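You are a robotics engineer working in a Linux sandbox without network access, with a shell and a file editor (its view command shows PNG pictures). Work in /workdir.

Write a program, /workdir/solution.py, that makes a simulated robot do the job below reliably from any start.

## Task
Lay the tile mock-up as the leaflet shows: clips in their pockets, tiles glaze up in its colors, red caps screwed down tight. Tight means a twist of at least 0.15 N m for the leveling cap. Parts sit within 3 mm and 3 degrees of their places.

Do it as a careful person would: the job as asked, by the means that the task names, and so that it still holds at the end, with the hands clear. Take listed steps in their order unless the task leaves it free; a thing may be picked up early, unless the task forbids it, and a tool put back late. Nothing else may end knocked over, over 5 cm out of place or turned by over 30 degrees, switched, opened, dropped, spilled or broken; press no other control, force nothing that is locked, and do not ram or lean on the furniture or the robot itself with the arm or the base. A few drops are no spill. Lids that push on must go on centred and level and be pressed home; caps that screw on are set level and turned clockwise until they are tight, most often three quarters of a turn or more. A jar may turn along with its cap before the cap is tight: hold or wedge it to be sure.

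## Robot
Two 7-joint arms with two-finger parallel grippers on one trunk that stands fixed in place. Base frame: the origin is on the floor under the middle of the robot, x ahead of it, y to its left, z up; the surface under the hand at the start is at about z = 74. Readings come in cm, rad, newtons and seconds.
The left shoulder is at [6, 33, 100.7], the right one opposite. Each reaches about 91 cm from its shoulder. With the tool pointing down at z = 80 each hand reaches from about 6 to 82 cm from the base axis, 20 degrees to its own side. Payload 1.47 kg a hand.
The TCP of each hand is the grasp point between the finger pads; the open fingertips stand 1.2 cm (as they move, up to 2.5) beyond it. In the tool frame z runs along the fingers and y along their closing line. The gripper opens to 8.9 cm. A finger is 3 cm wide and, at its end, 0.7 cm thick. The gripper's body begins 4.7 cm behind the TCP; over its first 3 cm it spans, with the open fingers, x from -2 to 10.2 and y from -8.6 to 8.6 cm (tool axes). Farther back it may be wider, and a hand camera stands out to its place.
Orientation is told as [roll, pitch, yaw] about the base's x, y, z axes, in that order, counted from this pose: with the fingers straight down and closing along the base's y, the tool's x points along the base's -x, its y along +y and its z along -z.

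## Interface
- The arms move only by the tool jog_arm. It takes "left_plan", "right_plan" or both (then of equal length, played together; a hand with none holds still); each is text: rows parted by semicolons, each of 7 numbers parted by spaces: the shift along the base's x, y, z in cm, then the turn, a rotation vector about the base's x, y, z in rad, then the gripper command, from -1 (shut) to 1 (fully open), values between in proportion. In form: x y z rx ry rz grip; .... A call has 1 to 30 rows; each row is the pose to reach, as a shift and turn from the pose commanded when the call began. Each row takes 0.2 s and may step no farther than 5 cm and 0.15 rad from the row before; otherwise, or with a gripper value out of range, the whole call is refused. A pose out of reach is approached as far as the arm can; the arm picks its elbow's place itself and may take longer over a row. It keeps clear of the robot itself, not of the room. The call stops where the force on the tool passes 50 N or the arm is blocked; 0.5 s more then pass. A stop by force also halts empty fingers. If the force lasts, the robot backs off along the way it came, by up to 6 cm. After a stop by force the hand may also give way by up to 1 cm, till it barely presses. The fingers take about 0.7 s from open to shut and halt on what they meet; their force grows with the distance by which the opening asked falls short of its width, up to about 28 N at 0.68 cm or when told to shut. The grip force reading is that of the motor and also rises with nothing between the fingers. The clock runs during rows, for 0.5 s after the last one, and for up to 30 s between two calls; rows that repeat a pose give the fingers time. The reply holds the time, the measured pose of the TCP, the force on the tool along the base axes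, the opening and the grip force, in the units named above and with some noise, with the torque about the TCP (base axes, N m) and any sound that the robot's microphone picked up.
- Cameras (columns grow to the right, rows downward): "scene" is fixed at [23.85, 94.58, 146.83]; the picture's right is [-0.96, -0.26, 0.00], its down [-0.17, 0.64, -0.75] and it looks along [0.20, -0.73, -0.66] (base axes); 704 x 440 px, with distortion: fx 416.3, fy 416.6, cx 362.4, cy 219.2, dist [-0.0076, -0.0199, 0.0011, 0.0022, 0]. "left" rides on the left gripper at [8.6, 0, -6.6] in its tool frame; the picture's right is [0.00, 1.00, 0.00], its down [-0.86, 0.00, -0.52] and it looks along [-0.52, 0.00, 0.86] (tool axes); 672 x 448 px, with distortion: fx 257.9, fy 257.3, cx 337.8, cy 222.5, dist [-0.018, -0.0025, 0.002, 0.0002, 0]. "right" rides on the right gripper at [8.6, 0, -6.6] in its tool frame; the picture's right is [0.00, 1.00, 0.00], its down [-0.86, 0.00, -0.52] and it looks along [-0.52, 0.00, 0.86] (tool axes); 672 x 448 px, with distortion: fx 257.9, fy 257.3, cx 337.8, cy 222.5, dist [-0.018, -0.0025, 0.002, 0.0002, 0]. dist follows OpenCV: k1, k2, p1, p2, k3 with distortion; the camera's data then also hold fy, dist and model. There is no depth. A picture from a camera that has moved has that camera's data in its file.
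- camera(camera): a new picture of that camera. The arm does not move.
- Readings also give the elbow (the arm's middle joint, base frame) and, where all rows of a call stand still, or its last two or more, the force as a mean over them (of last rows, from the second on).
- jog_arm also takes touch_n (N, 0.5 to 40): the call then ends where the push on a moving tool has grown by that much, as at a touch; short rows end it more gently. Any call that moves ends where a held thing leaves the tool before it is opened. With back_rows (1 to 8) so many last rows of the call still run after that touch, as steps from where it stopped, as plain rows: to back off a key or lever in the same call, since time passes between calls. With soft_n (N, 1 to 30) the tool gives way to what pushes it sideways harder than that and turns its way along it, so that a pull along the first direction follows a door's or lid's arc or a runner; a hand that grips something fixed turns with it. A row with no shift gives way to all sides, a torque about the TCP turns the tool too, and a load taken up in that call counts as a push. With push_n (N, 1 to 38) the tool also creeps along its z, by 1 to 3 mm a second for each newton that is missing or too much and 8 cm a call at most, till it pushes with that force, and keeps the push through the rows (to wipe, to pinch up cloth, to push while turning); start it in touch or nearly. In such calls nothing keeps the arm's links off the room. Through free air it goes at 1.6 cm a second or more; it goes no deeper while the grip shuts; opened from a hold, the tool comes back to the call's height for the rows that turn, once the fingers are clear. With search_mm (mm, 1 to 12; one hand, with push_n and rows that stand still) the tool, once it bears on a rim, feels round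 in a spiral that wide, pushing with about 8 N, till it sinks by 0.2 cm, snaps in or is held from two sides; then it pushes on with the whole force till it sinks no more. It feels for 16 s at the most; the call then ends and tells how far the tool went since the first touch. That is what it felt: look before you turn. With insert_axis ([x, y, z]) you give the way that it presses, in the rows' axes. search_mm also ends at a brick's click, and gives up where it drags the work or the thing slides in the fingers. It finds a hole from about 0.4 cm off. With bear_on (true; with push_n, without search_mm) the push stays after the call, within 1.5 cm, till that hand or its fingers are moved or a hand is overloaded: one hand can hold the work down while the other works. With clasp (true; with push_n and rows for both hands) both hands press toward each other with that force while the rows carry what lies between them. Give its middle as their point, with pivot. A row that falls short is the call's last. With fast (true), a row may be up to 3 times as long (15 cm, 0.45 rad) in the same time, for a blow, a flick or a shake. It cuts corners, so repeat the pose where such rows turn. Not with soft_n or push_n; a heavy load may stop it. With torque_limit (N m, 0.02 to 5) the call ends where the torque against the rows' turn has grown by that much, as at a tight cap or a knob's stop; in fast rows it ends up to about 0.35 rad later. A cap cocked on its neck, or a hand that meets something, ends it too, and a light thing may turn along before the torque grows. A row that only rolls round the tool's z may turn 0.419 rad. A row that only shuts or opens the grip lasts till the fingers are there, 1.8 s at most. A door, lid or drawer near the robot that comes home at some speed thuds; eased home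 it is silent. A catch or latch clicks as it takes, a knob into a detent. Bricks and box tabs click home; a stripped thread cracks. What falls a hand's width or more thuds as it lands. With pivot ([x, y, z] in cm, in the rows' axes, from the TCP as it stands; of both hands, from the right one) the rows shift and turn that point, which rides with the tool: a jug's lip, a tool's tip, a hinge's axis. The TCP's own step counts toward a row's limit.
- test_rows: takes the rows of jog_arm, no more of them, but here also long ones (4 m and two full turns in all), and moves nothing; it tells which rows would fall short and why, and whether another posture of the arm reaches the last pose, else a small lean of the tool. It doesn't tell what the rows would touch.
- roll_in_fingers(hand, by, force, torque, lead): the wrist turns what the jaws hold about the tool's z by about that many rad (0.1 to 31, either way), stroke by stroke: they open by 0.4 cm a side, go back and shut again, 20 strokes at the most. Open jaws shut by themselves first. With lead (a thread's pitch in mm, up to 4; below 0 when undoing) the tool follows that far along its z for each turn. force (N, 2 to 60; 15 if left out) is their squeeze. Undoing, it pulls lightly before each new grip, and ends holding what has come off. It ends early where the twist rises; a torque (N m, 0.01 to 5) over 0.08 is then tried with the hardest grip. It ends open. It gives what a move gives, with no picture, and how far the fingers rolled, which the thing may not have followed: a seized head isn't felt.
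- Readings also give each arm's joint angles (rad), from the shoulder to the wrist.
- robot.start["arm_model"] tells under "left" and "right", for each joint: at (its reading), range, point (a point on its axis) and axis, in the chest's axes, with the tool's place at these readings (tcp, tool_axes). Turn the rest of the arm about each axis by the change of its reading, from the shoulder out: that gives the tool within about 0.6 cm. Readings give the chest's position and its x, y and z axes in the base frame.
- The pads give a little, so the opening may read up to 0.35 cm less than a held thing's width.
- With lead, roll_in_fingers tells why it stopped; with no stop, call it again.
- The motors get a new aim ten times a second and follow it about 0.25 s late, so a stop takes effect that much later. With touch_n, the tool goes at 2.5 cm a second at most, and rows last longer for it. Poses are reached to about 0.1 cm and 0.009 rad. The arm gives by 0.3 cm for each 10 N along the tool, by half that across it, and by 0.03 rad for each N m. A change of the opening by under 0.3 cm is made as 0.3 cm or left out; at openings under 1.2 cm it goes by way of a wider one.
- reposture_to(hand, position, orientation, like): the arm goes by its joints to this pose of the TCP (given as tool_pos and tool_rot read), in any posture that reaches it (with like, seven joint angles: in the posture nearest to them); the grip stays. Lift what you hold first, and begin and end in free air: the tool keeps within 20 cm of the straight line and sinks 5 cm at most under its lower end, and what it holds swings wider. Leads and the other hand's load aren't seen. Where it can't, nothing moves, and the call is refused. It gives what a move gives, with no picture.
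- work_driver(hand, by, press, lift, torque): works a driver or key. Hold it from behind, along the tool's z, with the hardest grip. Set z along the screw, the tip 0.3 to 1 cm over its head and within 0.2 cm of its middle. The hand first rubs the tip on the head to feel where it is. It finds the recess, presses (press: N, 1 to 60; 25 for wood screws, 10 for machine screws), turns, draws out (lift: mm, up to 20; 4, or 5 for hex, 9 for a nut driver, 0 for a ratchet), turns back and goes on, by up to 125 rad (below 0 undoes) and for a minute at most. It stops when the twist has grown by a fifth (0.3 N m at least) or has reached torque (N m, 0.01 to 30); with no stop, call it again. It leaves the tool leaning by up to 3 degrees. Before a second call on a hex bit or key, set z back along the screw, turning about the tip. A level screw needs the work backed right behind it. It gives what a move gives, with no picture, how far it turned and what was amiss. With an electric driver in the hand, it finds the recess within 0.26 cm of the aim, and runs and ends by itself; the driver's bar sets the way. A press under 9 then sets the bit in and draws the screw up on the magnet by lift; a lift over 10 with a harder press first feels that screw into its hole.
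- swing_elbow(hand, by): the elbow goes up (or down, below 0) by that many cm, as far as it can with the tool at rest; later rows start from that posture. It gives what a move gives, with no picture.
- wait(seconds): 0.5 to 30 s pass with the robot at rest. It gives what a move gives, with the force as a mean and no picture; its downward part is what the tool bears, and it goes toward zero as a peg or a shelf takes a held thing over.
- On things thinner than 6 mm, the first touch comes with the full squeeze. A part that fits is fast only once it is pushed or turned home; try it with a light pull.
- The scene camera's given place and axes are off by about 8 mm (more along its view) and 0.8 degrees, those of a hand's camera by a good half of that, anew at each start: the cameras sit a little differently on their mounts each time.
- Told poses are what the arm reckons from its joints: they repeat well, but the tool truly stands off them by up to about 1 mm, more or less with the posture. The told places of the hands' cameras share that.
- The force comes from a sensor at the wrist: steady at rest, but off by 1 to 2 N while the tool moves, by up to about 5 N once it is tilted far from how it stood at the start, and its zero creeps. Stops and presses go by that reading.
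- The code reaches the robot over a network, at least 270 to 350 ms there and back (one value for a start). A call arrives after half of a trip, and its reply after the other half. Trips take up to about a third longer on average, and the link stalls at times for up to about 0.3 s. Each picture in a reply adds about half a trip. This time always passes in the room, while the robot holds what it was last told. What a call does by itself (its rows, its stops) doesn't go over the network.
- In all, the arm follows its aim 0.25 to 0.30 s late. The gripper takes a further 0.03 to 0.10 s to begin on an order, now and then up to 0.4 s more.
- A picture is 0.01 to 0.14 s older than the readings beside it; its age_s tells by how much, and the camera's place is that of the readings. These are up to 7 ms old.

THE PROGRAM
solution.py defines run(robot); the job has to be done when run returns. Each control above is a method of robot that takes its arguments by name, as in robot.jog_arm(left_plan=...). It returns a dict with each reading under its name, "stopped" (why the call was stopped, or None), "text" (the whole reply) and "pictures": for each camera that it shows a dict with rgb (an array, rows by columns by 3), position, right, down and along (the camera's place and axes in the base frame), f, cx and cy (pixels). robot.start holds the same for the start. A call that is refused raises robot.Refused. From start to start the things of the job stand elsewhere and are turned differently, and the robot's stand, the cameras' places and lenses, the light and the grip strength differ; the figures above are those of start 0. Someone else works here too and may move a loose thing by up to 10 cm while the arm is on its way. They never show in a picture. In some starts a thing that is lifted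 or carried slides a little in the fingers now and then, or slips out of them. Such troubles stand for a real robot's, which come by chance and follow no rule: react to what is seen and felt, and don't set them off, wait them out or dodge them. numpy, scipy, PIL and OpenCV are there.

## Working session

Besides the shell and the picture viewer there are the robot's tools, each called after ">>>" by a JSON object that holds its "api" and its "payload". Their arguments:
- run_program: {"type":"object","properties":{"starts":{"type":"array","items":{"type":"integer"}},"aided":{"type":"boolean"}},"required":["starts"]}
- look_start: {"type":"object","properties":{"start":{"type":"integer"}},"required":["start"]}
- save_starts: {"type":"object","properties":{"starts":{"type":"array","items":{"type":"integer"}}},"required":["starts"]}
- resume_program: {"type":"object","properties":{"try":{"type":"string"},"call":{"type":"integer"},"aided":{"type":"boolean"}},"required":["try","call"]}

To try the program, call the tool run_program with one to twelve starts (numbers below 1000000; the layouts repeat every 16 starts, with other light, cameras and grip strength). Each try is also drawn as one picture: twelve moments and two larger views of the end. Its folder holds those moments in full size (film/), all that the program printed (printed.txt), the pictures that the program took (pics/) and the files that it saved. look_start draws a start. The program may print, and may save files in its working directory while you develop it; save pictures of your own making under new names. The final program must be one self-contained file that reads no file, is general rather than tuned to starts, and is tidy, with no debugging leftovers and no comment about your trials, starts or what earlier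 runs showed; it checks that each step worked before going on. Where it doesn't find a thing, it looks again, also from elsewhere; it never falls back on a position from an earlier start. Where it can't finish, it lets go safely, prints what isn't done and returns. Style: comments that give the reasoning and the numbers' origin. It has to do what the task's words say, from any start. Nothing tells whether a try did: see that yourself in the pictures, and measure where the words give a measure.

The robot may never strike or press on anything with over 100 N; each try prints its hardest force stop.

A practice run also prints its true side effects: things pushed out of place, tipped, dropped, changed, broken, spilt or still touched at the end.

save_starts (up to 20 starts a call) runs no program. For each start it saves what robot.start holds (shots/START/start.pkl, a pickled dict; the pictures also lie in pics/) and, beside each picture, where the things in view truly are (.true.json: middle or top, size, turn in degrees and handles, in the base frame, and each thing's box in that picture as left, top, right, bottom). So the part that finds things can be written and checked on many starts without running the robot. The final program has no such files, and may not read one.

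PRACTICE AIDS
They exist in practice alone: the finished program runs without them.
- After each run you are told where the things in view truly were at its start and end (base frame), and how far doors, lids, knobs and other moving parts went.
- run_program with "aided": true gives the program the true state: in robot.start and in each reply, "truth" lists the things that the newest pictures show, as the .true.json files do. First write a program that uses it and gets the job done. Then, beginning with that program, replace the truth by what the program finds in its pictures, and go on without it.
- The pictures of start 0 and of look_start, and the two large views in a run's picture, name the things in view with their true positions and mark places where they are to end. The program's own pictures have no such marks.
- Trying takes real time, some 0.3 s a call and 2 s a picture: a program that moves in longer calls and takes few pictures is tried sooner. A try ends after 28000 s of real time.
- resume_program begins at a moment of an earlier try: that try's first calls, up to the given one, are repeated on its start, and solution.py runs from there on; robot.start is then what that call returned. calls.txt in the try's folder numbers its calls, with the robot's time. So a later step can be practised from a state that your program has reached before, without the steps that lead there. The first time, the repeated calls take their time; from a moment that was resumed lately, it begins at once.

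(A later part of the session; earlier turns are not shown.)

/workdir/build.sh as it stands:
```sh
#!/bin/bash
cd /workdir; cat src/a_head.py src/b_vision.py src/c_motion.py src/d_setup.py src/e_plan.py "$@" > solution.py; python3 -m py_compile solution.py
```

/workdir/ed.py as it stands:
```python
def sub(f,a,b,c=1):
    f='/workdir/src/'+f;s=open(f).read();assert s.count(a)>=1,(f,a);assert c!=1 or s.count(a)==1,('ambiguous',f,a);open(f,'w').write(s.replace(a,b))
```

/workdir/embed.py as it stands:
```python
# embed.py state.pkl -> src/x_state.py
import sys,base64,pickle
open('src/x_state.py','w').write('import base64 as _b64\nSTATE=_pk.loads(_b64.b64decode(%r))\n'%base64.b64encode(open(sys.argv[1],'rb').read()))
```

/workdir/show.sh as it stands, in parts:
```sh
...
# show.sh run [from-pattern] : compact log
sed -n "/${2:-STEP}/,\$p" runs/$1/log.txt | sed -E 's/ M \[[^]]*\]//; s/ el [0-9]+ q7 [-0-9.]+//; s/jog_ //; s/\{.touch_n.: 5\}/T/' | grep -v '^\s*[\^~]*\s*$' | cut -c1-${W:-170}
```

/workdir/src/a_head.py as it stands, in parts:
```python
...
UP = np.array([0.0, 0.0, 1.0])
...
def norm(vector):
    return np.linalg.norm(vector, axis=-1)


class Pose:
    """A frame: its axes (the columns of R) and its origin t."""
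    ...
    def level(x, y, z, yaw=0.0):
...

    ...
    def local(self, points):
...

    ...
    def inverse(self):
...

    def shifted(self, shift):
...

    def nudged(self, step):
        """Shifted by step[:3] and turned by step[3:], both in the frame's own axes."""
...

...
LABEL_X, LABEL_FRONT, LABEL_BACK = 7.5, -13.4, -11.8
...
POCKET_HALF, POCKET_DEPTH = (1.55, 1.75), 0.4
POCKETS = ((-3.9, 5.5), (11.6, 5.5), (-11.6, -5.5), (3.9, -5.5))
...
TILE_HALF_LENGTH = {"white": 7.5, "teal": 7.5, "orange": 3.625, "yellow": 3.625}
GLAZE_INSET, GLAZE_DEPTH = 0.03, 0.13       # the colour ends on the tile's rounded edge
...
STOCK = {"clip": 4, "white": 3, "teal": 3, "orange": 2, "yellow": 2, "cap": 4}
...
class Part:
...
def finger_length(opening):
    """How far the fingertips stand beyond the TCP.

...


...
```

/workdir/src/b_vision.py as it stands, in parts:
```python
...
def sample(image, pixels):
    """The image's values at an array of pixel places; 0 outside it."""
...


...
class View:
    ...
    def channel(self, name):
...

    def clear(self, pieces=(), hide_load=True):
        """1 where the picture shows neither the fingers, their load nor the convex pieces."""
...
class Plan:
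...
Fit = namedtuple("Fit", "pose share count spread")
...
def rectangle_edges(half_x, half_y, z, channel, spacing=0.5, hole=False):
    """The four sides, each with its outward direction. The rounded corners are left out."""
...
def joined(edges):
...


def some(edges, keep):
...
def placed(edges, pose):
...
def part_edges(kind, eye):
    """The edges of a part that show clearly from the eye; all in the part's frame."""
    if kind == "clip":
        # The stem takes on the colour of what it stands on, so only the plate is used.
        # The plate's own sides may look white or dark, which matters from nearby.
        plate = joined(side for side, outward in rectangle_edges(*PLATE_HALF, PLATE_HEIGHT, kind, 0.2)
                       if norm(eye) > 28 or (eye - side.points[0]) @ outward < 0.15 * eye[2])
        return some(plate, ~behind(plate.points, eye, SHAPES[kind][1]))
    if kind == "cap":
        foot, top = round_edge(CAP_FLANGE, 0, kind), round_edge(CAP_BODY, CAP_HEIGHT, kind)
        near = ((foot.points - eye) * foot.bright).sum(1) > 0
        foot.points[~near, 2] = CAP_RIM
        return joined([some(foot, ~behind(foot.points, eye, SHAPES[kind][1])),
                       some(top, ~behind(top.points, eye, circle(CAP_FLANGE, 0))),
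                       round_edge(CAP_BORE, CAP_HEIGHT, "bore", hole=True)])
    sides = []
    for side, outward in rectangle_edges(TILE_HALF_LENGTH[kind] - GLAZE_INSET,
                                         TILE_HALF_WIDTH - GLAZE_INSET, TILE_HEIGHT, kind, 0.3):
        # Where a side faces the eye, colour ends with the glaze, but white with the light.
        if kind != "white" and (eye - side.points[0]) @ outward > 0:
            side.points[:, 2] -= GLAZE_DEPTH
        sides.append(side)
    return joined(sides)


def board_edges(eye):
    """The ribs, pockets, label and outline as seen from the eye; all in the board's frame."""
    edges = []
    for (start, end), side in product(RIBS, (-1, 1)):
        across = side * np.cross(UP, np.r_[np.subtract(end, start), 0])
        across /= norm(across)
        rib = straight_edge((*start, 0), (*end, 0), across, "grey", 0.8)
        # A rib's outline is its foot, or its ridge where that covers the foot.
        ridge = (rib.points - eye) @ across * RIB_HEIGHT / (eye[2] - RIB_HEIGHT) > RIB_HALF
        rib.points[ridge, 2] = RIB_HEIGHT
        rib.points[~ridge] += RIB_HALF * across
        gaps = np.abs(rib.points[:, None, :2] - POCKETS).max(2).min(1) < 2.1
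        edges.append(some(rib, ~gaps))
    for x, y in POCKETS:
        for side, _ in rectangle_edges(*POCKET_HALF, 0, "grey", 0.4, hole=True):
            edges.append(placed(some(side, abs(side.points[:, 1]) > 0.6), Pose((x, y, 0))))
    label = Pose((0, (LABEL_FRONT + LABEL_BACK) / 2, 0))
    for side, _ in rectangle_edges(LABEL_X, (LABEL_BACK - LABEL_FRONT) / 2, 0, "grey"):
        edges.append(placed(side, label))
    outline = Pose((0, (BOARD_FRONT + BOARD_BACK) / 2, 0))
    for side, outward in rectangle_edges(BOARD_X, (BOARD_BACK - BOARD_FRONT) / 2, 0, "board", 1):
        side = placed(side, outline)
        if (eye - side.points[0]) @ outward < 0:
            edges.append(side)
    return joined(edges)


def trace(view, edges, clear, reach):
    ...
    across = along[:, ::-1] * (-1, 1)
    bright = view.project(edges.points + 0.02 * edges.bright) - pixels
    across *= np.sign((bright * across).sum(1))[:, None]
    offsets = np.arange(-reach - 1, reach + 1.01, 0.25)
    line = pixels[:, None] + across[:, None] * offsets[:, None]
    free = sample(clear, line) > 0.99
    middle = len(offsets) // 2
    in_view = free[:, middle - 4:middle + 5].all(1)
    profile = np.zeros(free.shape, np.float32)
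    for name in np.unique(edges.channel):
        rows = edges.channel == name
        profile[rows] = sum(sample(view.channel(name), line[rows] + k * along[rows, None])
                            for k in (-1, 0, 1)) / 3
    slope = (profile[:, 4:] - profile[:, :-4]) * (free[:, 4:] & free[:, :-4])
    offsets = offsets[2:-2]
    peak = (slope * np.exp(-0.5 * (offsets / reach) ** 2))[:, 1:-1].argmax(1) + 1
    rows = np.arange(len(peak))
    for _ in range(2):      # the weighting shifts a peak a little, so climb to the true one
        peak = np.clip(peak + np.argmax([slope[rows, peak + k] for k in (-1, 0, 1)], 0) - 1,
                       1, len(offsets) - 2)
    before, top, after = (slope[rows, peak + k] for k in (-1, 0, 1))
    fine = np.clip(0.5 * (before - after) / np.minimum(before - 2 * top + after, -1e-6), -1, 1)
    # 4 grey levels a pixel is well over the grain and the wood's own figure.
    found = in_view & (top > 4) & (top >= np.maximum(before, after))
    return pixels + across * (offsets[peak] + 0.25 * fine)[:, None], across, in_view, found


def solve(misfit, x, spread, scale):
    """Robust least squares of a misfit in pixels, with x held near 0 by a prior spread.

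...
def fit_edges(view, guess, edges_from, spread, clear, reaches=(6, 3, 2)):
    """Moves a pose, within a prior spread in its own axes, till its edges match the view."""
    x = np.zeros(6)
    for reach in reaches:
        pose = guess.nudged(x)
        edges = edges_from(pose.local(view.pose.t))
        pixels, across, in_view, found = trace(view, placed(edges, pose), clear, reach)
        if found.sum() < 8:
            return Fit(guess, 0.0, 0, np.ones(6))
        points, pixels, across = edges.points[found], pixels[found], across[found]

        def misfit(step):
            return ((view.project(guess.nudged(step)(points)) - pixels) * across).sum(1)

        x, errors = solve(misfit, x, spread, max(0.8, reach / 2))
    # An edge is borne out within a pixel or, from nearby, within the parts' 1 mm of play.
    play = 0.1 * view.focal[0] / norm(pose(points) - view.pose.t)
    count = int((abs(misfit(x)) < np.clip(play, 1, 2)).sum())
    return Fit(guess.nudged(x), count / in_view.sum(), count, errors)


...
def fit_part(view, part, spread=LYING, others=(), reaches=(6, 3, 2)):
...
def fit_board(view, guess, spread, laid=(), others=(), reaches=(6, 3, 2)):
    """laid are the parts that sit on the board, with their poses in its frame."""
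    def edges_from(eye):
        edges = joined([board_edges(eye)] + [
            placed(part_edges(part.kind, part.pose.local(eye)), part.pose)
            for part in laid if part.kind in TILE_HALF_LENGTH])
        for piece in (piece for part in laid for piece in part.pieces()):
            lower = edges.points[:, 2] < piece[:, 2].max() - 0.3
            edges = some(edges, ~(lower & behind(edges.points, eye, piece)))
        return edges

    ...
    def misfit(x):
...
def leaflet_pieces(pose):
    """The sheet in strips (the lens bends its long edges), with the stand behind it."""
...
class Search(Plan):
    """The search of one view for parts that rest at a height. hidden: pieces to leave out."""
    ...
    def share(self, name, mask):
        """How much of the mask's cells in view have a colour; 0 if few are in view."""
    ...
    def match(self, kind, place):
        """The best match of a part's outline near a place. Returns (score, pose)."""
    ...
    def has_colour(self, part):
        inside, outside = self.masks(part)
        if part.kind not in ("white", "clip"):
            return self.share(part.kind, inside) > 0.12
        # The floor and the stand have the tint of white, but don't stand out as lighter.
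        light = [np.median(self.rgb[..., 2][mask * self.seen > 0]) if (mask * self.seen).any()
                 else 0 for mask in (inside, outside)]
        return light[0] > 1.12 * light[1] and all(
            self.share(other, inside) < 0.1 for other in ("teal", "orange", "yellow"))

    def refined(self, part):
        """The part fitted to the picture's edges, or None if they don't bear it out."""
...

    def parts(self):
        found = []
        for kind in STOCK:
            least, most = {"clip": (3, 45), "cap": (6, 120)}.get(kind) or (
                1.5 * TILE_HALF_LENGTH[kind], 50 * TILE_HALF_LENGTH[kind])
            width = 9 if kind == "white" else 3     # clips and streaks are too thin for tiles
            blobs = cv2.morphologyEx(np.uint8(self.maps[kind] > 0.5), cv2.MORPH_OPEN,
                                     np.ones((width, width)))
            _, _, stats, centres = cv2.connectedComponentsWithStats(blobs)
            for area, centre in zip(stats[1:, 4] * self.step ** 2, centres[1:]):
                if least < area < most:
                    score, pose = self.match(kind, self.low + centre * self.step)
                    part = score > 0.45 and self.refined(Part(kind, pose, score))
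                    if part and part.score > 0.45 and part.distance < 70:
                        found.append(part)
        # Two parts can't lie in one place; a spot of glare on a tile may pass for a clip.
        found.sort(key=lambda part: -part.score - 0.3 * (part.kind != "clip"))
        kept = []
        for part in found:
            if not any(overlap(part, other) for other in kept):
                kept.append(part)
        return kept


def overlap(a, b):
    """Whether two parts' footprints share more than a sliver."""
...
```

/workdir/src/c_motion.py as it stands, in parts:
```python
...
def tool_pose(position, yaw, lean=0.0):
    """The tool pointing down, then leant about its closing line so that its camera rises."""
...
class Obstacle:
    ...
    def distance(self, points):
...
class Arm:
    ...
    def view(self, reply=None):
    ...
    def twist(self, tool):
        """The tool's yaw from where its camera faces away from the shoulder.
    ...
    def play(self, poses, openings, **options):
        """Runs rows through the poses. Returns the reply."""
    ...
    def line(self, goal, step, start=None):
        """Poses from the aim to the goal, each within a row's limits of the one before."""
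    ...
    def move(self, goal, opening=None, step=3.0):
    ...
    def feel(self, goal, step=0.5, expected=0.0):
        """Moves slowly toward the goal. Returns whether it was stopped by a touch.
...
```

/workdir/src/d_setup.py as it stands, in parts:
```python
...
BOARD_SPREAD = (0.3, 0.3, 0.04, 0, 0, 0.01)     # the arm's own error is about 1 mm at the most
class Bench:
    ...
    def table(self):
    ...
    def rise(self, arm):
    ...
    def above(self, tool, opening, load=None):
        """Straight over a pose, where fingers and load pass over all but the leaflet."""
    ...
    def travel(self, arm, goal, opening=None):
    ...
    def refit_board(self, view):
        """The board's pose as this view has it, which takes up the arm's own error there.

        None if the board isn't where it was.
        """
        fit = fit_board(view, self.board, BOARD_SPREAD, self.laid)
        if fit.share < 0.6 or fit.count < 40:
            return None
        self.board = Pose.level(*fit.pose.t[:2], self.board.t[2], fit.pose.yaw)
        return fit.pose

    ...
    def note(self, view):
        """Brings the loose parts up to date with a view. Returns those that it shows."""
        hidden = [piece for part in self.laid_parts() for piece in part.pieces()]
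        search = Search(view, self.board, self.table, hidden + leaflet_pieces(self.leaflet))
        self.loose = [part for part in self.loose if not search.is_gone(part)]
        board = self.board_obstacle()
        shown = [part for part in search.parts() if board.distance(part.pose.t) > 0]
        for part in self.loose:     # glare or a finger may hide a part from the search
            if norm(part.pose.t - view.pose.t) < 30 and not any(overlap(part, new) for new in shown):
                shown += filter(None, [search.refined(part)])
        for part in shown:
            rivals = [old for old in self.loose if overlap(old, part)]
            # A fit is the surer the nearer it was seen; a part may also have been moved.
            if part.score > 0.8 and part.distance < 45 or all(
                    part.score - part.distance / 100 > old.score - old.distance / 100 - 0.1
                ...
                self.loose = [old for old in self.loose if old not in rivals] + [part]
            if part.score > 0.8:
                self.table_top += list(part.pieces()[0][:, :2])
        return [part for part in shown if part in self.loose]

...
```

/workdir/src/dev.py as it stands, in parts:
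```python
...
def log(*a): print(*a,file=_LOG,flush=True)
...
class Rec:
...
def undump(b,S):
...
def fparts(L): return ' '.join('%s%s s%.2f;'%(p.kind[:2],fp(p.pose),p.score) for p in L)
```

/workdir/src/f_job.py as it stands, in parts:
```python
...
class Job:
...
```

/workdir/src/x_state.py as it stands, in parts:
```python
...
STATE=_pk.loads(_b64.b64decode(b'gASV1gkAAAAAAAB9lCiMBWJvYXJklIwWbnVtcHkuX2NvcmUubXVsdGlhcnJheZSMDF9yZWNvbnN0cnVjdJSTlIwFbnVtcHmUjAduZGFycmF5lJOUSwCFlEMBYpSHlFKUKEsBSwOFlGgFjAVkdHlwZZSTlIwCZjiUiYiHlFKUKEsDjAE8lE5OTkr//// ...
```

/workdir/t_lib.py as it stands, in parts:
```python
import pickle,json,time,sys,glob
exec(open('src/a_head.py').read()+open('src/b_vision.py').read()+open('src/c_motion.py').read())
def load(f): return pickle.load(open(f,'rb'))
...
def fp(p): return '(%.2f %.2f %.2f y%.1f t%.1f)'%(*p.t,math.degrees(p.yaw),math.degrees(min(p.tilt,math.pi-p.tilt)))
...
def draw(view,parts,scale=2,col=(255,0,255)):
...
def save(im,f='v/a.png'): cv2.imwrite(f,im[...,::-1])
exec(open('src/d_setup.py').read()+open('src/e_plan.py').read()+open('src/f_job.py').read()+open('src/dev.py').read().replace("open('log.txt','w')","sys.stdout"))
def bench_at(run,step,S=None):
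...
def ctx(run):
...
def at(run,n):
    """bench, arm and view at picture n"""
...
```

View /workdir/v/a.png

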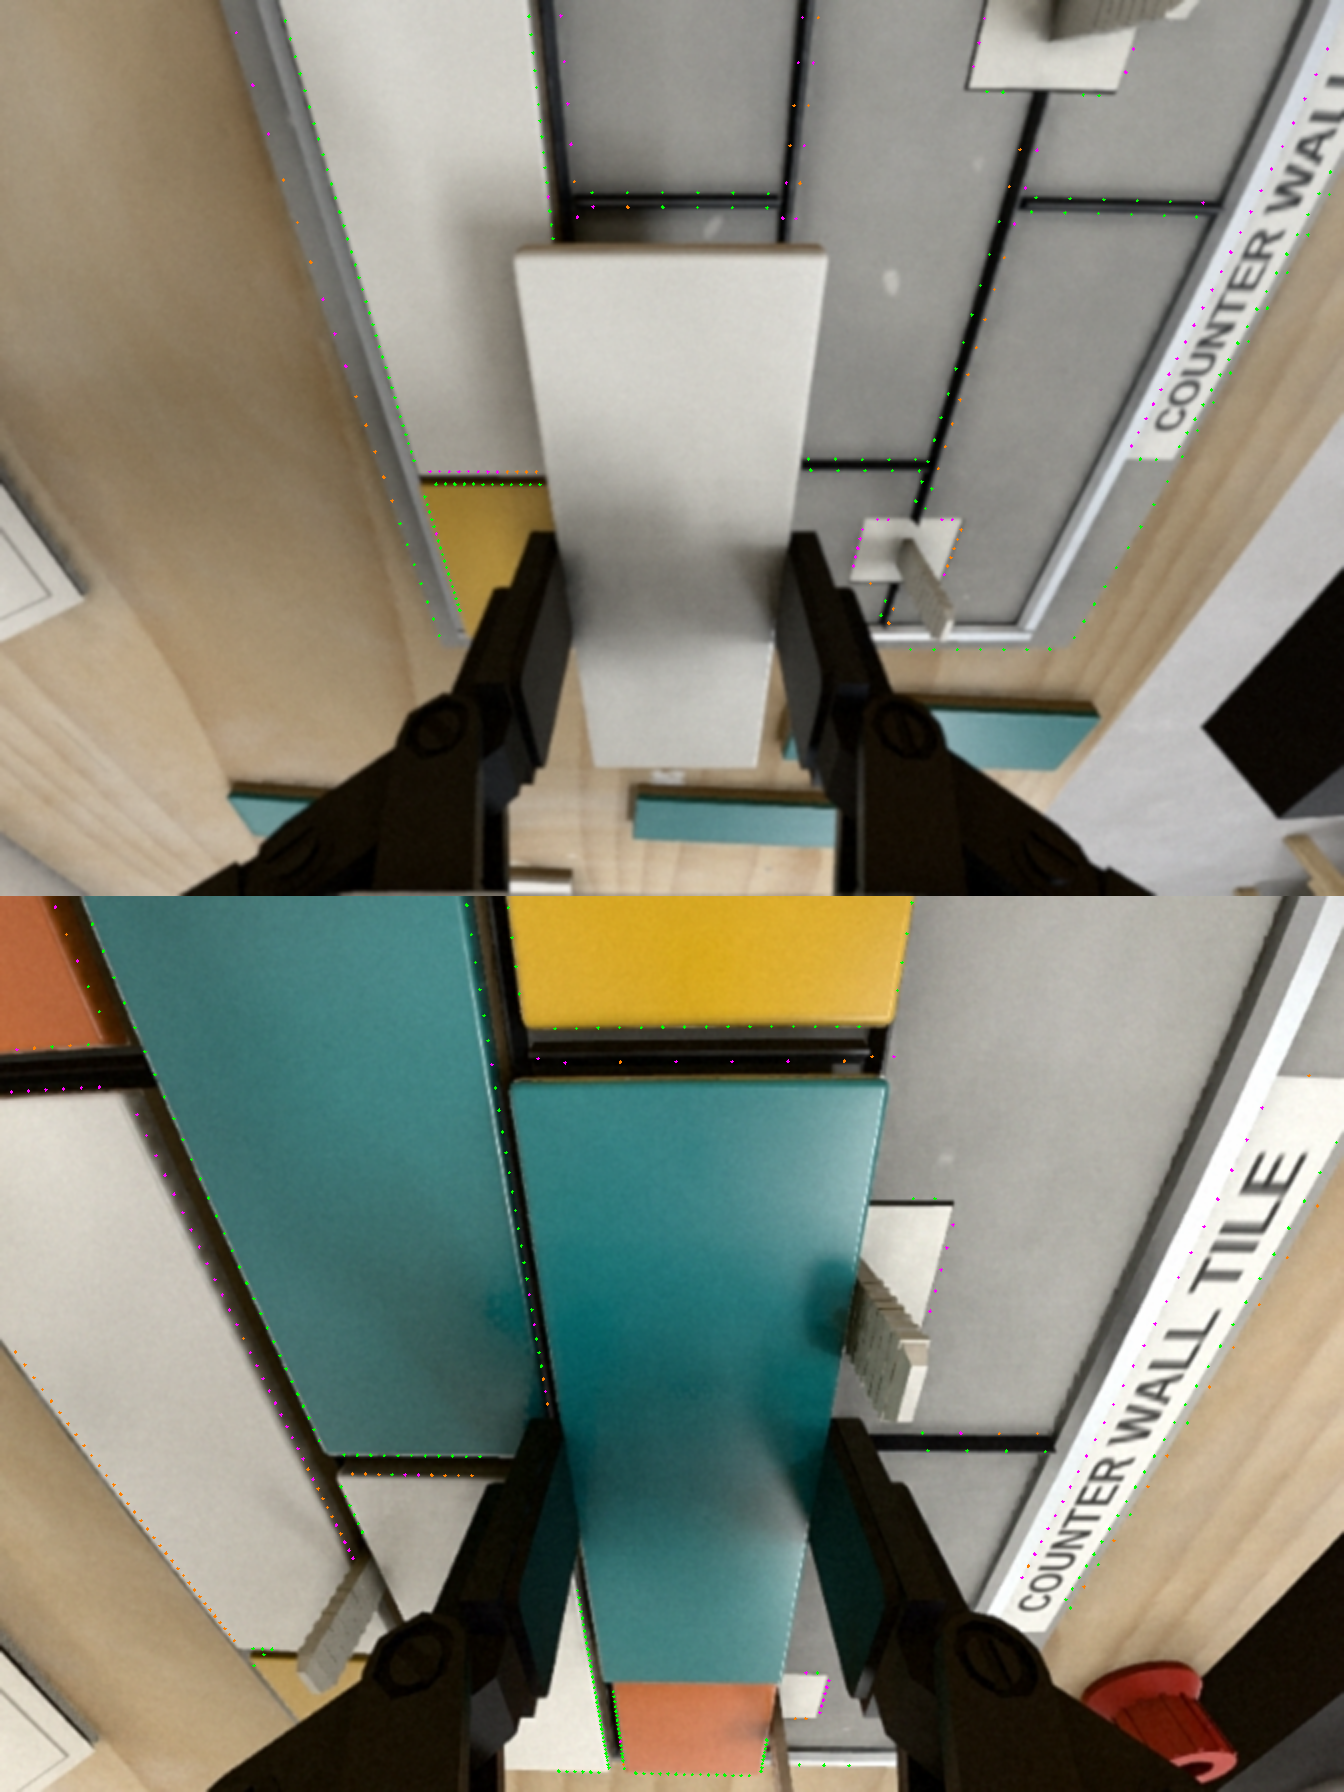

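```bash
cd /workdir && python3 - <<'E'
from ed import sub
sub('b_vision.py','''        # Where a side faces the eye, colour ends with the glaze, but white with the light.
        if kind != "white" and (eye - side.points[0]) @ outward > 0:
            side.points[:, 2] -= GLAZE_DEPTH
''','''        # Where a side faces the eye, colour ends with the glaze, but white with the light.
        if (eye - side.points[0]) @ outward > 0:
            side.points[:, 2] -= GLAZE_DEPTH / (2 if kind == "white" else 1)
''')
sub('b_vision.py','''def board_edges(eye):
    """The ribs, pockets, label and outline as seen from the eye; all in the board's frame."""''','''def board_edges(eye, pockets=POCKETS):
    """The ribs, empty pockets, label and outline as seen from the eye, in the board's frame."""''')
sub('b_vision.py','''    for x, y in POCKETS:
        for side, _ in rectangle_edges(*POCKET_HALF''','''    for x, y in pockets:
        for side, _ in rectangle_edges(*POCKET_HALF''')
sub('b_vision.py','''    for side, _ in rectangle_edges(LABEL_X, (LABEL_BACK - LABEL_FRONT) / 2, 0, "grey"):
        edges.append(placed(side, label))
''','''    for side, outward in rectangle_edges(LABEL_X, (LABEL_BACK - LABEL_FRONT) / 2, 0, "grey"):
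        if outward[1] < 1:      # its back edge meets the bright trim
            edges.append(placed(side, label))
''')
sub('b_vision.py','''    def edges_from(eye):
        edges = joined([board_edges(eye)] + [
            placed(part_edges(part.kind, part.pose.local(eye)), part.pose)
            for part in laid if part.kind in TILE_HALF_LENGTH])
''','''    empty = [pocket for pocket in POCKETS
             if all(norm(part.pose.t[:2] - pocket) > 1 for part in laid)]

    def edges_from(eye):
        # The parts have some play, so only every other one of their points is taken.
        edges = joined([board_edges(eye, empty)] + [
            placed(some(part_edges(part.kind, part.pose.local(eye)), slice(None, None, 2)), part.pose)
            for part in laid if part.kind != "cap"])
''')
sub('b_vision.py','''    count = int((abs(misfit(x)) < np.clip(play, 1, 2)).sum())
    return Fit(guess.nudged(x), count / in_view.sum(), count, errors)
''','''    found[found] = abs(misfit(x)) < np.clip(play, 1, 2)
    # Edges that run one way would still match if the thing were shifted along them.
    across = abs(edges.along[:, 0]) < 0.7
    shares = [found[group].mean() + 0.2 for group in (in_view & across, in_view & ~across)
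              if group.sum() > 7]
    return Fit(guess.nudged(x), min([found[in_view].mean(), *shares]), int(found.sum()), errors)
''')
E
cat > t_a.py <<'E'
from t_lib import *
rng=np.random.default_rng(0);F=[]
for run in ('018_start0','018_start2','018_start5','018_start7'):
    S,C=ctx(run);o=[]
    for n,c in C.items():
        if c['caller'] in('aim_at','inspect','load_offset'):
            b,arm,v=at(run,n);f=fit_board(v,b.board,BOARD_SPREAD,b.laid);o.append('%d %.2f:%d'%(n,f.share,f.count) if f.share<.8 or f.count<60 else '.')
            for k in range(4):
                a=rng.uniform(0,6.28);d=rng.uniform(.7,9);g=b.board*Pose.level(d*np.cos(a),d*np.sin(a),0,rng.normal()*.05*(k%2))
                f=fit_board(v,g,BOARD_SPREAD,b.laid)
                if norm(f.pose.t-b.board.t)>.3: F.append((f.share,f.count))
    print(run,' '.join(o))
F=np.array(F);print(len(F),np.percentile(F[:,0],[50,90,97,99,100]),F[np.argsort(F[:,0])[-8:]].round(2).tolist())
E
python3 t_a.py
```

```text
018_start0 . . . . . . . . . . . . . . . . . . . . . . . . . . . . . . . . . 241 0.78:181 245 0.79:166 248 0.78:178 252 0.78:165 . 271 0.73:187 274 0.75:301 . . . 300 0.72:205 304 0.71:149 307 0.78:313 . . . 331 0.77:201 334 0.76:174 . . . . . . .
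018_start2 . . . . . . . . . . . . . 143 1.00:27 . 150 0.96:25 . 172 0.96:25 . 179 1.00:26
018_start5 . . . . . . . . . . . . . . . 117 0.98:43 . . . . . . . . . . 174 0.77:134 . 181 0.72:126 . . 203 0.75:131 . 210 0.72:127 224 0.79:167 . 232 0.73:130 235 0.79:169 239 0.75:132 . . . 265 0.75:129 . 272 0.73:127
018_start7 . . . . . . . . . . . . . . . . . . . . . . . . . . . . . . . . . . . . . 277 0.75:140 . . . . 317 0.79:279 320 0.72:234 325 0.76:299 . . . . . 355 0.78:192
685 [0.08733624 0.23802428 0.31461988 0.40539683 0.84      ] [[0.4, 104.0], [0.41, 137.0], [0.43, 35.0], [0.44, 96.0], [0.47, 186.0], [0.47, 65.0], [0.55, 90.0], [0.84, 21.0]]
```

```bash
cd /workdir && python3 - <<'E'
from ed import sub
sub('d_setup.py','''        if fit.share < 0.6 or fit.count < 40:
''','''        # In its place the board bears out 70 % or more of its edges, once moved under 50 %.
        if fit.share < 0.58 or fit.count < 15:
''')
E
grep -B4 "isn't where it was" runs/017_start0/log.txt runs/017_start2/log.txt runs/018_start[0257]/log.txt | grep -v board | grep -E "camera|TAKE|isn't" | grep -B2 "isn't" | cut -c1-160
```

```text
runs/017_start0/log.txt:    raise Setback(f"the {part.kind} isn't where it was")
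runs/017_start0/log.txt:<run_path>.Setback: the yellow isn't where it was
runs/017_start2/log.txt:    raise Setback(f"the {part.kind} isn't where it was")
runs/017_start2/log.txt:<run_path>.Setback: the clip isn't where it was
--
runs/018_start2/log.txt-TAKE left yellow w7.2 lean0.00 c0.00 (69.24 12.47 74.00 y89.9 t0.0)
runs/018_start2/log.txt-  #159 camera left 
runs/018_start2/log.txt:SETBACK the yellow isn't where it was
```

```bash
cd /workdir && grep -E 'TAKE|camera' runs/017_start0/log.txt | tail -2; grep -E 'TAKE|camera' runs/017_start2/log.txt | tail -2; cat > t_a.py <<'E'
from t_lib import *
ims=[]
for run,n in (('018_start2',159),('017_start0',125),('017_start2',120)):
    b,arm,v=at(run,n);m=v.clear(leaflet_pieces(b.leaflet))
    im=draw(v,b.loose,1);im[m==0]=im[m==0]*.6+(0,0,100);ims.append(im);print(fp(b.leaflet))
    s=Search(v,b.board,b.table,leaflet_pieces(b.leaflet));print(fparts(s.parts()))
    for p in b.loose:
        if norm(p.pose.t-arm.pose.t)<12: 
            f=fit_part(v,p,others=s.hidden,reaches=(5,3,2));print(' ',fparts([p]),f.share,f.count,fp(f.pose),s.has_colour(p),s.match(p.kind,p.pose.t[:2])[0])
save(np.vstack([np.hstack(ims[:2]),np.hstack([ims[2],ims[2]*0])]))
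E
python3 t_a.py
```

```text
TAKE right yellow w7.2 lean0.00 c0.00 (65.13 -34.22 73.96 y18.4 t0.0)
  #125 camera right 
TAKE right clip w0.4 lean0.00 c0.00 (25.11 -11.99 74.02 y85.4 t0.0)
  #120 camera right 
(76.65 13.00 74.00 y4.5 t0.0)
wh(60.36 33.28 74.00 y0.4 t0.0) s0.97; cl(55.22 12.48 74.00 y176.7 t0.0) s0.62;
  ye(69.24 12.47 74.00 y89.9 t0.0) s0.90; 0.6621621621621622 49 (69.30 12.56 74.00 y89.5 t0.0) True 0.6249216849795369
(68.20 7.30 73.96 y-7.8 t0.0)
or(65.01 -24.42 73.96 y125.8 t0.0) s0.87; ye(65.09 -34.30 73.96 y18.4 t0.0) s0.75; ca(48.97 -16.56 73.96 y-0.0 t0.0) s0.49;
  ye(65.13 -34.22 73.96 y18.4 t0.0) s0.97; 0.9324324324324325 69 (65.08 -34.30 73.96 y18.5 t0.0) True 0.8069684349213327
(76.70 13.00 74.02 y4.6 t0.0)
ca(32.85 -6.90 74.02 y-0.0 t0.0) s0.88; ca(42.49 -26.78 74.02 y-0.0 t0.0) s0.71;
  cl(25.11 -11.99 74.02 y85.4 t0.0) s0.80; 0.2 9 (25.14 -11.99 74.02 y97.2 t0.0) False 0.24816580543565991
```

View /workdir/v/a.png

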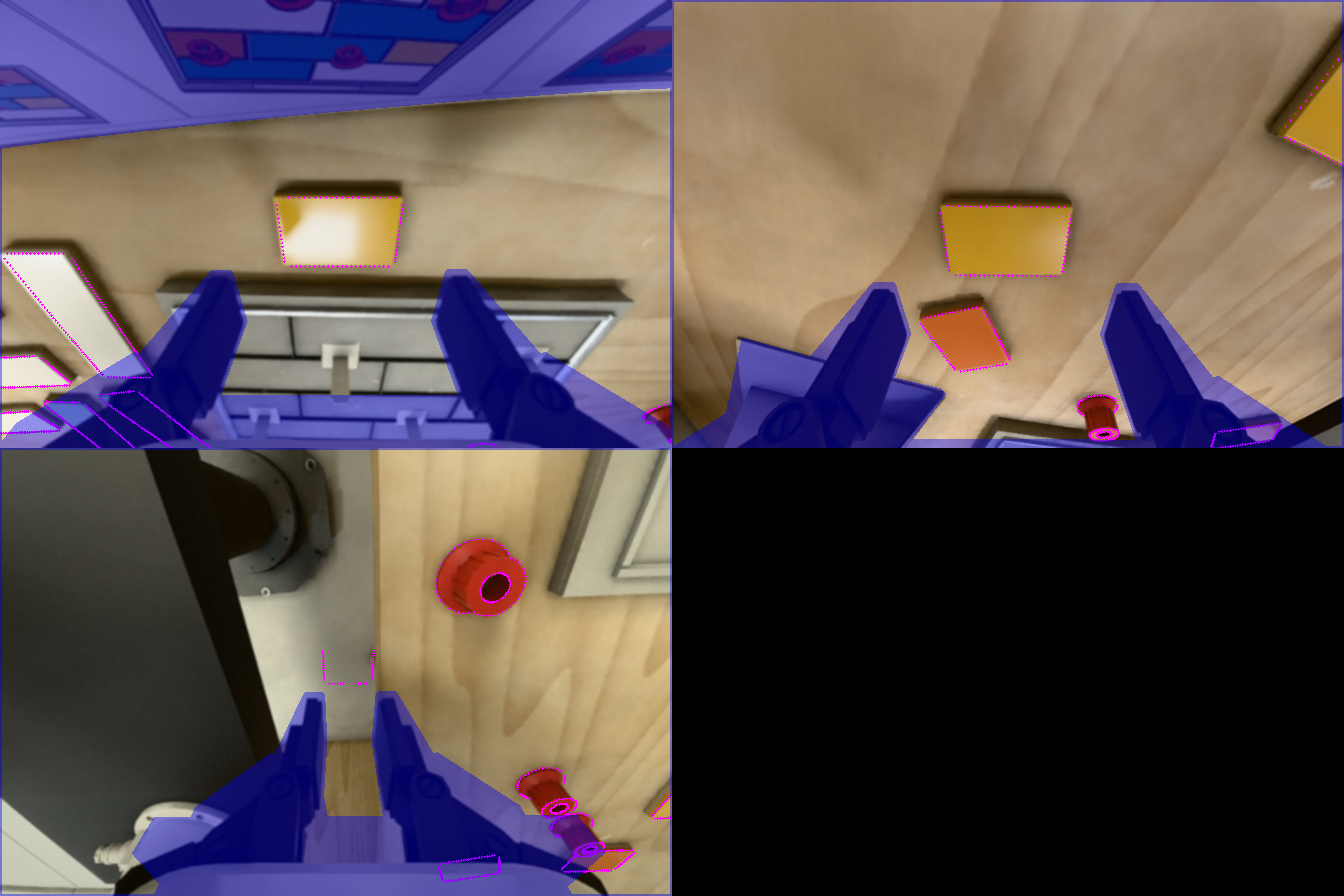

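```bash
cd /workdir && python3 - <<'E'
from ed import sub
sub('b_vision.py','''    profile = np.zeros(free.shape, np.float32)
    for name in np.unique(edges.channel):
        rows = edges.channel == name
        profile[rows] = sum(sample(view.channel(name), line[rows] + k * along[rows, None])
                            for k in (-1, 0, 1)) / 3
    slope = (profile[:, 4:] - profile[:, :-4]) * (free[:, 4:] & free[:, :-4])
    offsets = offsets[2:-2]
''','''    offsets = offsets[2:-2]

    def slopes(name, rows):
        profile = sum(sample(view.channel(name), line[rows] + k * along[rows, None])
                      for k in (-1, 0, 1)) / 3
        return (profile[:, 4:] - profile[:, :-4]) * (free[rows, 4:] & free[rows, :-4])

    slope = np.zeros((len(pixels), len(offsets)), np.float32)
    for name in np.unique(edges.channel):
        rows = edges.channel == name
        slope[rows] = own = slopes(name, rows)
        if name in TILE_HALF_LENGTH:    # under glare a glaze has the edge of a white one
            glare = slopes("white", rows)
            slope[rows] = np.where((glare.max(1) > 2 * own.max(1) + 4)[:, None], glare, own)
''')
sub('b_vision.py','''        # The floor and the stand have the tint of white, but don't stand out as lighter.
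        light = [np.median(self.rgb[..., 2][mask * self.seen > 0]) if (mask * self.seen).any()
                 else 0 for mask in (inside, outside)]
        return light[0] > 1.12 * light[1] and all(
            self.share(other, inside) < 0.1 for other in ("teal", "orange", "yellow"))
''','''        # The robot's base and the stand have the tint of white too, but they aren't lighter
        # than what is round them, or that isn't the table.
        light = [np.median(self.rgb[..., 2][mask * self.seen > 0]) if (mask * self.seen).any()
                 else 0 for mask in (inside, outside)]
        return light[0] > 1.12 * light[1] and self.share("table", outside) > 0.4 and all(
            self.share(other, inside) < 0.1 for other in ("teal", "orange", "yellow"))
''')
sub('b_vision.py','''    def parts(self):
        found = []
        for kind in STOCK:
''','''    def parts(self, known=()):
        """The parts that the view shows. Known ones may be hidden in part or whitened by glare."""
        found = [part for old in known if norm(old.pose.t - self.view.pose.t) < 30
                 and (part := self.refined(Part(old.kind, old.pose, min(old.score + 0.1, 0.85))))]
        for kind in STOCK:
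''')
sub('d_setup.py','''        shown = [part for part in search.parts() if board.distance(part.pose.t) > 0]
        for part in self.loose:     # glare or a finger may hide a part from the search
            if norm(part.pose.t - view.pose.t) < 30 and not any(overlap(part, new) for new in shown):
                shown += filter(None, [search.refined(part)])
''','''        shown = [part for part in search.parts(self.loose) if board.distance(part.pose.t) > 0]
''')
sub('d_setup.py','''            if part.score > 0.8:
                self.table_top''','''            if part.score > 0.8 and part.kind != "clip":    # a clip may be a false find
                self.table_top''')
E
cat > t_a.py <<'E'
from t_lib import *
for run,n in (('018_start2',159),('017_start0',125),('017_start2',120)):
    b,arm,v=at(run,n);print(fparts(b.note(v)))
# hover pictures: is the wanted part found
for run in ('018_start0','018_start5','018_start7','018_start2'):
    S,C=ctx(run);o=[]
    for n,c in C.items():
        if c['caller']=='hover':
            b,arm,v=at(run,n);sh=b.note(v);p=min(sh,key=lambda p:norm(p.pose.t-arm.pose.t),default=None)
            T=[t for t in S[n][2]['truth'] if 'board' not in t['name']];t=min(T,key=lambda t:norm((t['centre']-arm.pose.t)[:2]))
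            o.append('%s:%.2f:%.2f'%(p.kind[:2],p.score,norm((p.pose.t-t['centre'])[:2])) if p else 'NONE')
    print(run,*o)
E
python3 t_a.py
cat > src/x_exp.py <<'E'
def run(robot):
    robot.start=dict(robot.start,arm_model=STATE['arm_model'])
    robot=Rec(robot);job=Job(robot);undump(job.bench,STATE)
    try: experiment(job);print('DONE')
    except Exception as e: log(_tb.format_exc());print('FAILED',e)
def tru(b,p):
    t=min((t for t in b.robot.truth if 'board' not in t['name']),key=lambda t:norm((t['centre']-p)[:2]));return {k:t[k] for k in t if k in('name','centre','turn','tilt')}
E
grep 'STEP 4' runs/018_start7/log.txt; python3 embed.py runs/018_start7/state4.pkl; python3 - <<'E'
import sys;sys.path.insert(0,'/workdir')
from t_lib import *
S,b,_=bench_at('018_start7',4);print(fparts(b.loose));print(fp(b.board),fp(b.leaflet));print(S[90][2]['truth'][:2] if 'truth' in S[90][2] else S[90][2].keys())
E
```

```text
wh(60.36 33.28 74.00 y0.4 t0.0) s0.97; ye(69.29 12.55 74.00 y89.4 t0.0) s0.82;
or(65.01 -24.42 73.96 y125.8 t0.0) s0.87; ye(51.38 -47.07 73.96 y0.5 t0.0) s0.85; ye(65.09 -34.29 73.96 y18.5 t0.0) s0.79;
ca(32.85 -6.90 74.02 y-0.0 t0.0) s0.88;
018_start0 cl:0.88:0.05 cl:0.85:0.02 cl:0.88:0.10 cl:0.90:0.12 ye:0.83:0.12 or:0.82:0.08 wh:0.94:0.04 wh:0.94:0.08 te:0.93:0.08 or:0.79:0.03 ye:0.88:0.06 te:0.87:0.09 te:0.89:0.08 te:0.92:0.07 wh:0.94:0.02 ca:0.87:13.45 ca:0.87:11.85 ca:0.86:0.13 ca:0.85:32.09 ca:0.85:13.30
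018_start5 cl:0.87:0.21 cl:0.89:0.13 cl:0.85:0.12 cl:0.87:0.12 ye:0.93:0.08 or:0.77:0.06 wh:0.95:0.04 wh:0.91:0.04 wh:0.93:0.06 wh:0.94:0.03 wh:0.94:0.06
018_start7 cl:0.85:0.11 cl:0.86:0.15 cl:0.85:0.13 cl:0.88:0.07 cl:0.85:0.07 ye:0.93:0.04 or:0.72:0.10 wh:0.94:0.12 wh:0.93:0.06 te:0.90:0.09 or:0.96:0.08 ye:0.65:0.08 te:0.91:0.12 te:0.95:0.07 te:0.85:0.05 wh:0.88:0.08 wh:0.88:0.04 ca:0.85:23.81 ca:0.87:8.67 ca:0.85:0.12
018_start2 cl:0.86:0.07 cl:0.86:0.09 cl:0.89:0.08 cl:0.87:0.09 ye:0.93:0.15 ye:0.82:0.05 ye:0.98:0.09
STEP 4 yellow [-11.625   8.25    0.   ] call 123 cpu 24
wh(29.25 46.48 73.98 y85.7 t0.0) s0.96; te(33.92 33.08 73.98 y1.4 t0.0) s0.97; wh(54.22 46.79 73.98 y128.5 t0.0) s0.94; te(57.57 34.54 73.98 y-0.1 t0.0) s0.90; te(33.15 23.27 73.98 y-0.6 t0.0) s0.99; ye(61.94 10.82 73.98 y166.5 t0.0) s0.95; wh(54.06 25.70 73.98 y1.2 t0.0) s0.94; ca(27.20 -44.79 73.98 y-0.0 t0.0) s0.79; ca(25.17 -16.94 73.98 y-0.0 t0.0) s0.58; ye(70.42 -22.95 73.98 y86.1 t0.0) s0.84; ca(31.92 -22.16 73.98 y-0.0 t0.0) s0.72; or(41.14 -24.00 73.98 y96.5 t0.0) s0.70; or(59.97 -28.97 73.98 y173.9 t0.0) s0.68; ca(40.44 -35.53 73.98 y-0.0 t0.0) s0.54;
(43.00 -0.09 75.38 y-90.4 t0.0) (71.95 3.60 73.98 y4.6 t0.0)
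[{'name': 'mock-up board', 'centre': [42.4, 0.0, 74.9], 'size': [34.0, 26.2, 1.8], 'yaw': -90.0, 'tilt': 0, 'foot_top_z': [74.0, 75.8]}, {'name': 'half tile', 'centre': [70.7, -22.8, 74.5], 'size': [7.2, 5.0, 1.0], 'yaw': 87.0, 'tilt': 0, 'foot_top_z': [74.0, 75.0]}]
```

```bash
cd /workdir && cat > src/x_e4.py <<'E'
def experiment(job):
    b=job.bench;arm=b.arms[0]
    def drag(near,opening,lean,yaw_off,along,shift,dyaw,deep):
        p=min(b.loose,key=lambda p:norm(p.pose.t[:2]-near))
        tool=min((tool_pose((0,0,0),p.pose.yaw+yaw_off+k*math.pi,lean) for k in(0,1)),key=lambda t:abs(arm.twist(t.shifted(p.pose.t))))
        low=np.array((-1.5 if lean>0.05 else 0,0,finger_length(opening)))
        tool=tool.shifted(p.pose((along,0,1.0))-tool(low))
        b.travel(arm,b.above(tool,opening),opening);arm.view();log('BEFORE',tru(b,p.pose.t))
        arm.move(tool.shifted(1.0*UP));log('touch',arm.feel(tool.shifted(-0.4*UP),0.25,expected=0.6),arm.pose(low)[2]-b.table)
        start=arm.pose.shifted(-deep*UP);piv=Pose(start(low));end=(piv*Pose.level(*shift,0,dyaw)*piv.inverse()*start)
        rows=[start]+arm.line(end,0.6,start)+[end]*2
        arm.play(rows,[opening]*len(rows));b.rise(arm);b.note(arm.view());log('AFTER',tru(b,p.pose.t))
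    drag((57.6,34.5),4.0,0,math.pi/2,0,(-3,0),0.15,0.1)
    drag((54.2,46.8),0.0,0.7,math.pi/2,4,(-3,-1),0,0.1)
    drag((29.2,46.5),6.0,0.7,math.pi/2,0,(2,3),-0.3,0.1)
    drag((33.9,33.1),6.0,0.0,math.pi/2,0,(0,2),0.0,0.0)
E
./build.sh src/f_job.py src/dev.py src/x_state.py src/x_exp.py src/x_e4.py
```

```text
(no output)
```

>>> {"api": "resume_program", "payload": {"try": "018_start7", "call": 123, "aided": true}}

```text
start 7: the program ran to its end; ended at 297 s after 24 calls; force stops 0; side effects: none; picture: runs/019_start7/film.png
truly, at the start (base frame, cm): mock-up board middle [42.4, 0.0, 74.9], turned -90.0 degrees; half tile middle [70.7, -22.8, 74.5], turned 87.0 degrees; wall tile middle [54.2, 46.7, 74.5], turned 129.0 degrees; half tile middle [41.0, -24.1, 74.5], turned -82.0 degrees; wall tile middle [53.9, 25.7, 74.5], turned 1.0 degrees; wall tile middle [33.9, 32.9, 74.5], turned 1.0 degrees; half tile middle [60.1, -29.1, 74.5], turned 174.0 degrees; wall tile middle [33.0, 23.2, 74.5], turned 0.0 degrees; half tile middle [61.9, 10.8, 74.5], turned 167.0 degrees; wall tile middle [57.6, 34.4, 74.5], turned 0.0 degrees; wall tile middle [29.2, 46.5, 74.5], turned -94.0 degrees; leveling clip middle [41.8, -49.1, 75.9], turned 114.0 degrees; leveling clip middle [30.5, -35.7, 75.9], turned 2.0 degrees; leveling clip middle [52.5, -21.2, 75.9], turned 61.0 degrees; leveling clip middle [46.6, -42.4, 75.9], turned 27.0 degrees; leveling cap middle [25.1, -16.9, 75.3], turned 170.0 degrees
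truly, at the end (base frame, cm): mock-up board middle [42.4, 0.0, 74.9], turned -90.0 degrees; half tile middle [70.7, -22.8, 74.5], turned 87.0 degrees; wall tile middle [52.7, 46.4, 74.5], turned 135.0 degrees; half tile middle [41.0, -24.1, 74.5], turned -82.0 degrees; wall tile middle [53.9, 25.7, 74.5], turned 1.0 degrees; wall tile middle [33.9, 32.9, 74.5], turned 1.0 degrees; half tile middle [60.1, -29.1, 74.5], turned 174.0 degrees; wall tile middle [33.0, 23.2, 74.5], turned 0.0 degrees; half tile middle [61.9, 10.8, 74.5], turned 167.0 degrees; wall tile middle [57.6, 34.4, 74.5], turned 0.0 degrees; wall tile middle [29.3, 46.5, 74.5], turned -95.0 degrees; leveling clip middle [37.5, -3.9, 76.9], turned -91.0 degrees; leveling clip middle [48.5, 3.9, 76.9], turned 90.0 degrees; leveling clip middle [37.5, 11.6, 76.9], turned 89.0 degrees; leveling clip middle [48.4, -11.6, 76.9], turned 90.0 degrees; leveling cap middle [25.1, -16.9, 75.3], turned 170.0 degrees
FAILED left arm falls short of [33.8 33.  82.1]
```

```bash
cd /workdir && sed -E 's/ el [0-9]+//' runs/019_start7/log.txt | cut -c1-200
```

```text
  #1 252s jog_ r  [36.02, -41.95, 98.04] [-0.002, -0.002, -2.615] F [0.0, -0.1, -0.7] M [0.01, 0.0, -0.01] w 1.2 q7 -0.234  
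  #2 257s jog_ l  [57.43, 34.6, 82.39] [-0.002, 0.002, -1.579] F [-0.1, 0.1, -0.2] M [0.01, -0.02, -0.01] w 3.99 q7 1.573  
  #3 camera left 
BEFORE {'name': 'wall tile', 'centre': [57.6, 34.4, 74.5], 'tilt': 0}
  #4 259s jog_ l  [57.47, 34.62, 78.42] [-0.004, 0.002, -1.578] F [0.1, 0.5, -0.2] M [-0.06, 0.01, -0.01] w 3.99 q7 1.581  
  #5 261s jog_ l {'touch_n': 5} [57.52, 34.56, 77.4] [-0.004, 0.002, -1.579] F [-0.4, 0.2, 0.8] M [0.0, -0.01, -0.02] w 3.99 q7 1.583 STOP 
touch True 1.0281834272988988
  #6 263s jog_ l  [54.48, 34.6, 77.38] [0.002, 0.0, -1.424] F [0.9, -0.3, 2.1] M [0.01, 0.0, -0.01] w 3.96 q7 1.716  
  #7 265s jog_ l  [54.42, 34.63, 82.3] [0.002, 0.0, -1.424] F [-0.2, 0.2, -0.3] M [-0.01, -0.03, -0.02] w 3.99 q7 1.703  
  #8 camera left 
AFTER {'name': 'wall tile', 'centre': [57.6, 34.4, 74.5], 'tilt': 0}
  #9 270s jog_ l  [51.4, 49.78, 82.75] [0.01, 0.7, -2.461] F [-0.7, 0.5, -0.9] M [0.0, -0.1, -0.08] w 0.0 q7 2.342  
  #10 camera left 
BEFORE {'name': 'wall tile', 'centre': [54.2, 46.7, 74.5], 'tilt': 0}
  #11 271s jog_ l  [51.51, 49.7, 78.88] [0.01, 0.703, -2.463] F [-0.1, 0.1, -0.3] M [0.02, -0.02, -0.02] w 0.0 q7 2.609  
  #12 274s jog_ l {'touch_n': 5} [51.45, 49.69, 77.8] [0.009, 0.702, -2.463] F [-0.3, 0.3, -0.3] M [-0.03, -0.02, -0.05] w 0.0 q7 2.656 STOP 
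touch True 0.9962190262663739
  #13 276s jog_ l  [48.47, 48.74, 77.78] [0.009, 0.703, -2.463] F [1.6, 0.8, 2.2] M [0.03, -0.04, -0.04] w 0.0 q7 2.712  
  #14 277s jog_ l  [48.39, 48.68, 82.74] [0.007, 0.698, -2.463] F [-0.6, 0.2, -0.3] M [-0.02, -0.07, -0.07] w 0.0 q7 2.372  
  #15 camera left 
AFTER {'name': 'wall tile', 'centre': [52.7, 46.4, 74.5], 'tilt': 0}
  #16 282s jog_ l  [28.98, 46.45, 82.5] [-0.007, 0.696, 3.066] F [0.4, 0.0, -0.6] M [0.0, -0.01, -0.01] w 6.03 q7 1.738  
  #17 camera left 
BEFORE {'name': 'wall tile', 'centre': [29.2, 46.5, 74.5], 'tilt': 0}
  #18 284s jog_ l  [28.98, 46.49, 78.49] [-0.005, 0.694, 3.068] F [-0.5, 0.4, -0.2] M [-0.04, -0.05, -0.04] w 6.03 q7 1.419  
  #19 286s jog_ l {'touch_n': 5} [29.02, 46.49, 77.54] [-0.005, 0.693, 3.068] F [0.3, 0.5, 0.4] M [-0.03, -0.01, -0.02] w 6.03 q7 1.281 STOP 
touch True 0.9960289992338573
  #20 289s jog_ l  [31.03, 49.51, 77.54] [0.007, 0.696, 2.772] F [-0.7, -1.3, 2.7] M [-0.14, 0.02, -0.02] w 6.09 q7 0.97  
  #21 290s jog_ l  [31.03, 49.58, 82.52] [0.0, 0.693, 2.77] F [0.3, -0.1, -0.7] M [-0.02, -0.03, -0.03] w 6.03 q7 0.988  
  #22 camera left 
AFTER {'name': 'wall tile', 'centre': [29.3, 46.5, 74.5], 'tilt': 0}
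  #23 295s jog_ l  [33.48, 33.82, 82.13] [0.004, 0.057, 1.658] F [-0.2, 0.4, -0.5] M [-0.04, -0.03, -0.02] w 6.03 q7 1.518  {'left hand out of reach, approached as far as the arm can': 'row 10 (row 10
  #24 296s jog_ l  [33.5, 33.43, 82.0] [-0.007, 0.056, 1.63] F [0.3, 0.2, -0.3] M [-0.02, 0.04, -0.02] w 6.03 q7 1.506  {'left hand out of reach, approached as far as the arm can': 'row 1 (row 1: join
Traceback (most recent call last):
  File "solution.py", line 1833, in run
    try: experiment(job);print('DONE')
         ~~~~~~~~~~^^^^^
  File "solution.py", line 1852, in experiment
    drag((33.9,33.1),6.0,0.0,math.pi/2,0,(0,2),0.0,0.0)
    ~~~~^^^^^^^^^^^^^^^^^^^^^^^^^^^^^^^^^^^^^^^^^^^^^^^
  File "solution.py", line 1844, in drag
    b.travel(arm,b.above(tool,opening),opening);arm.view();log('BEFORE',tru(b,p.pose.t))
    ~~~~~~~~^^^^^^^^^^^^^^^^^^^^^^^^^^^^^^^^^^^
  File "solution.py", line 1178, in travel
    arm.follow(arm.route(goal, self.tall_obstacles(), widest), opening)
    ~~~~~~~~~~^^^^^^^^^^^^^^^^^^^^^^^^^^^^^^^^^^^^^^^^^^^^^^^^^^^^^^^^^
  File "solution.py", line 1042, in follow
    raise Setback(f"{self.side} arm falls short of {poses[-1].t.round(1)}")
<run_path>.Setback: left arm falls short of [33.8 33.  82.1]
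```

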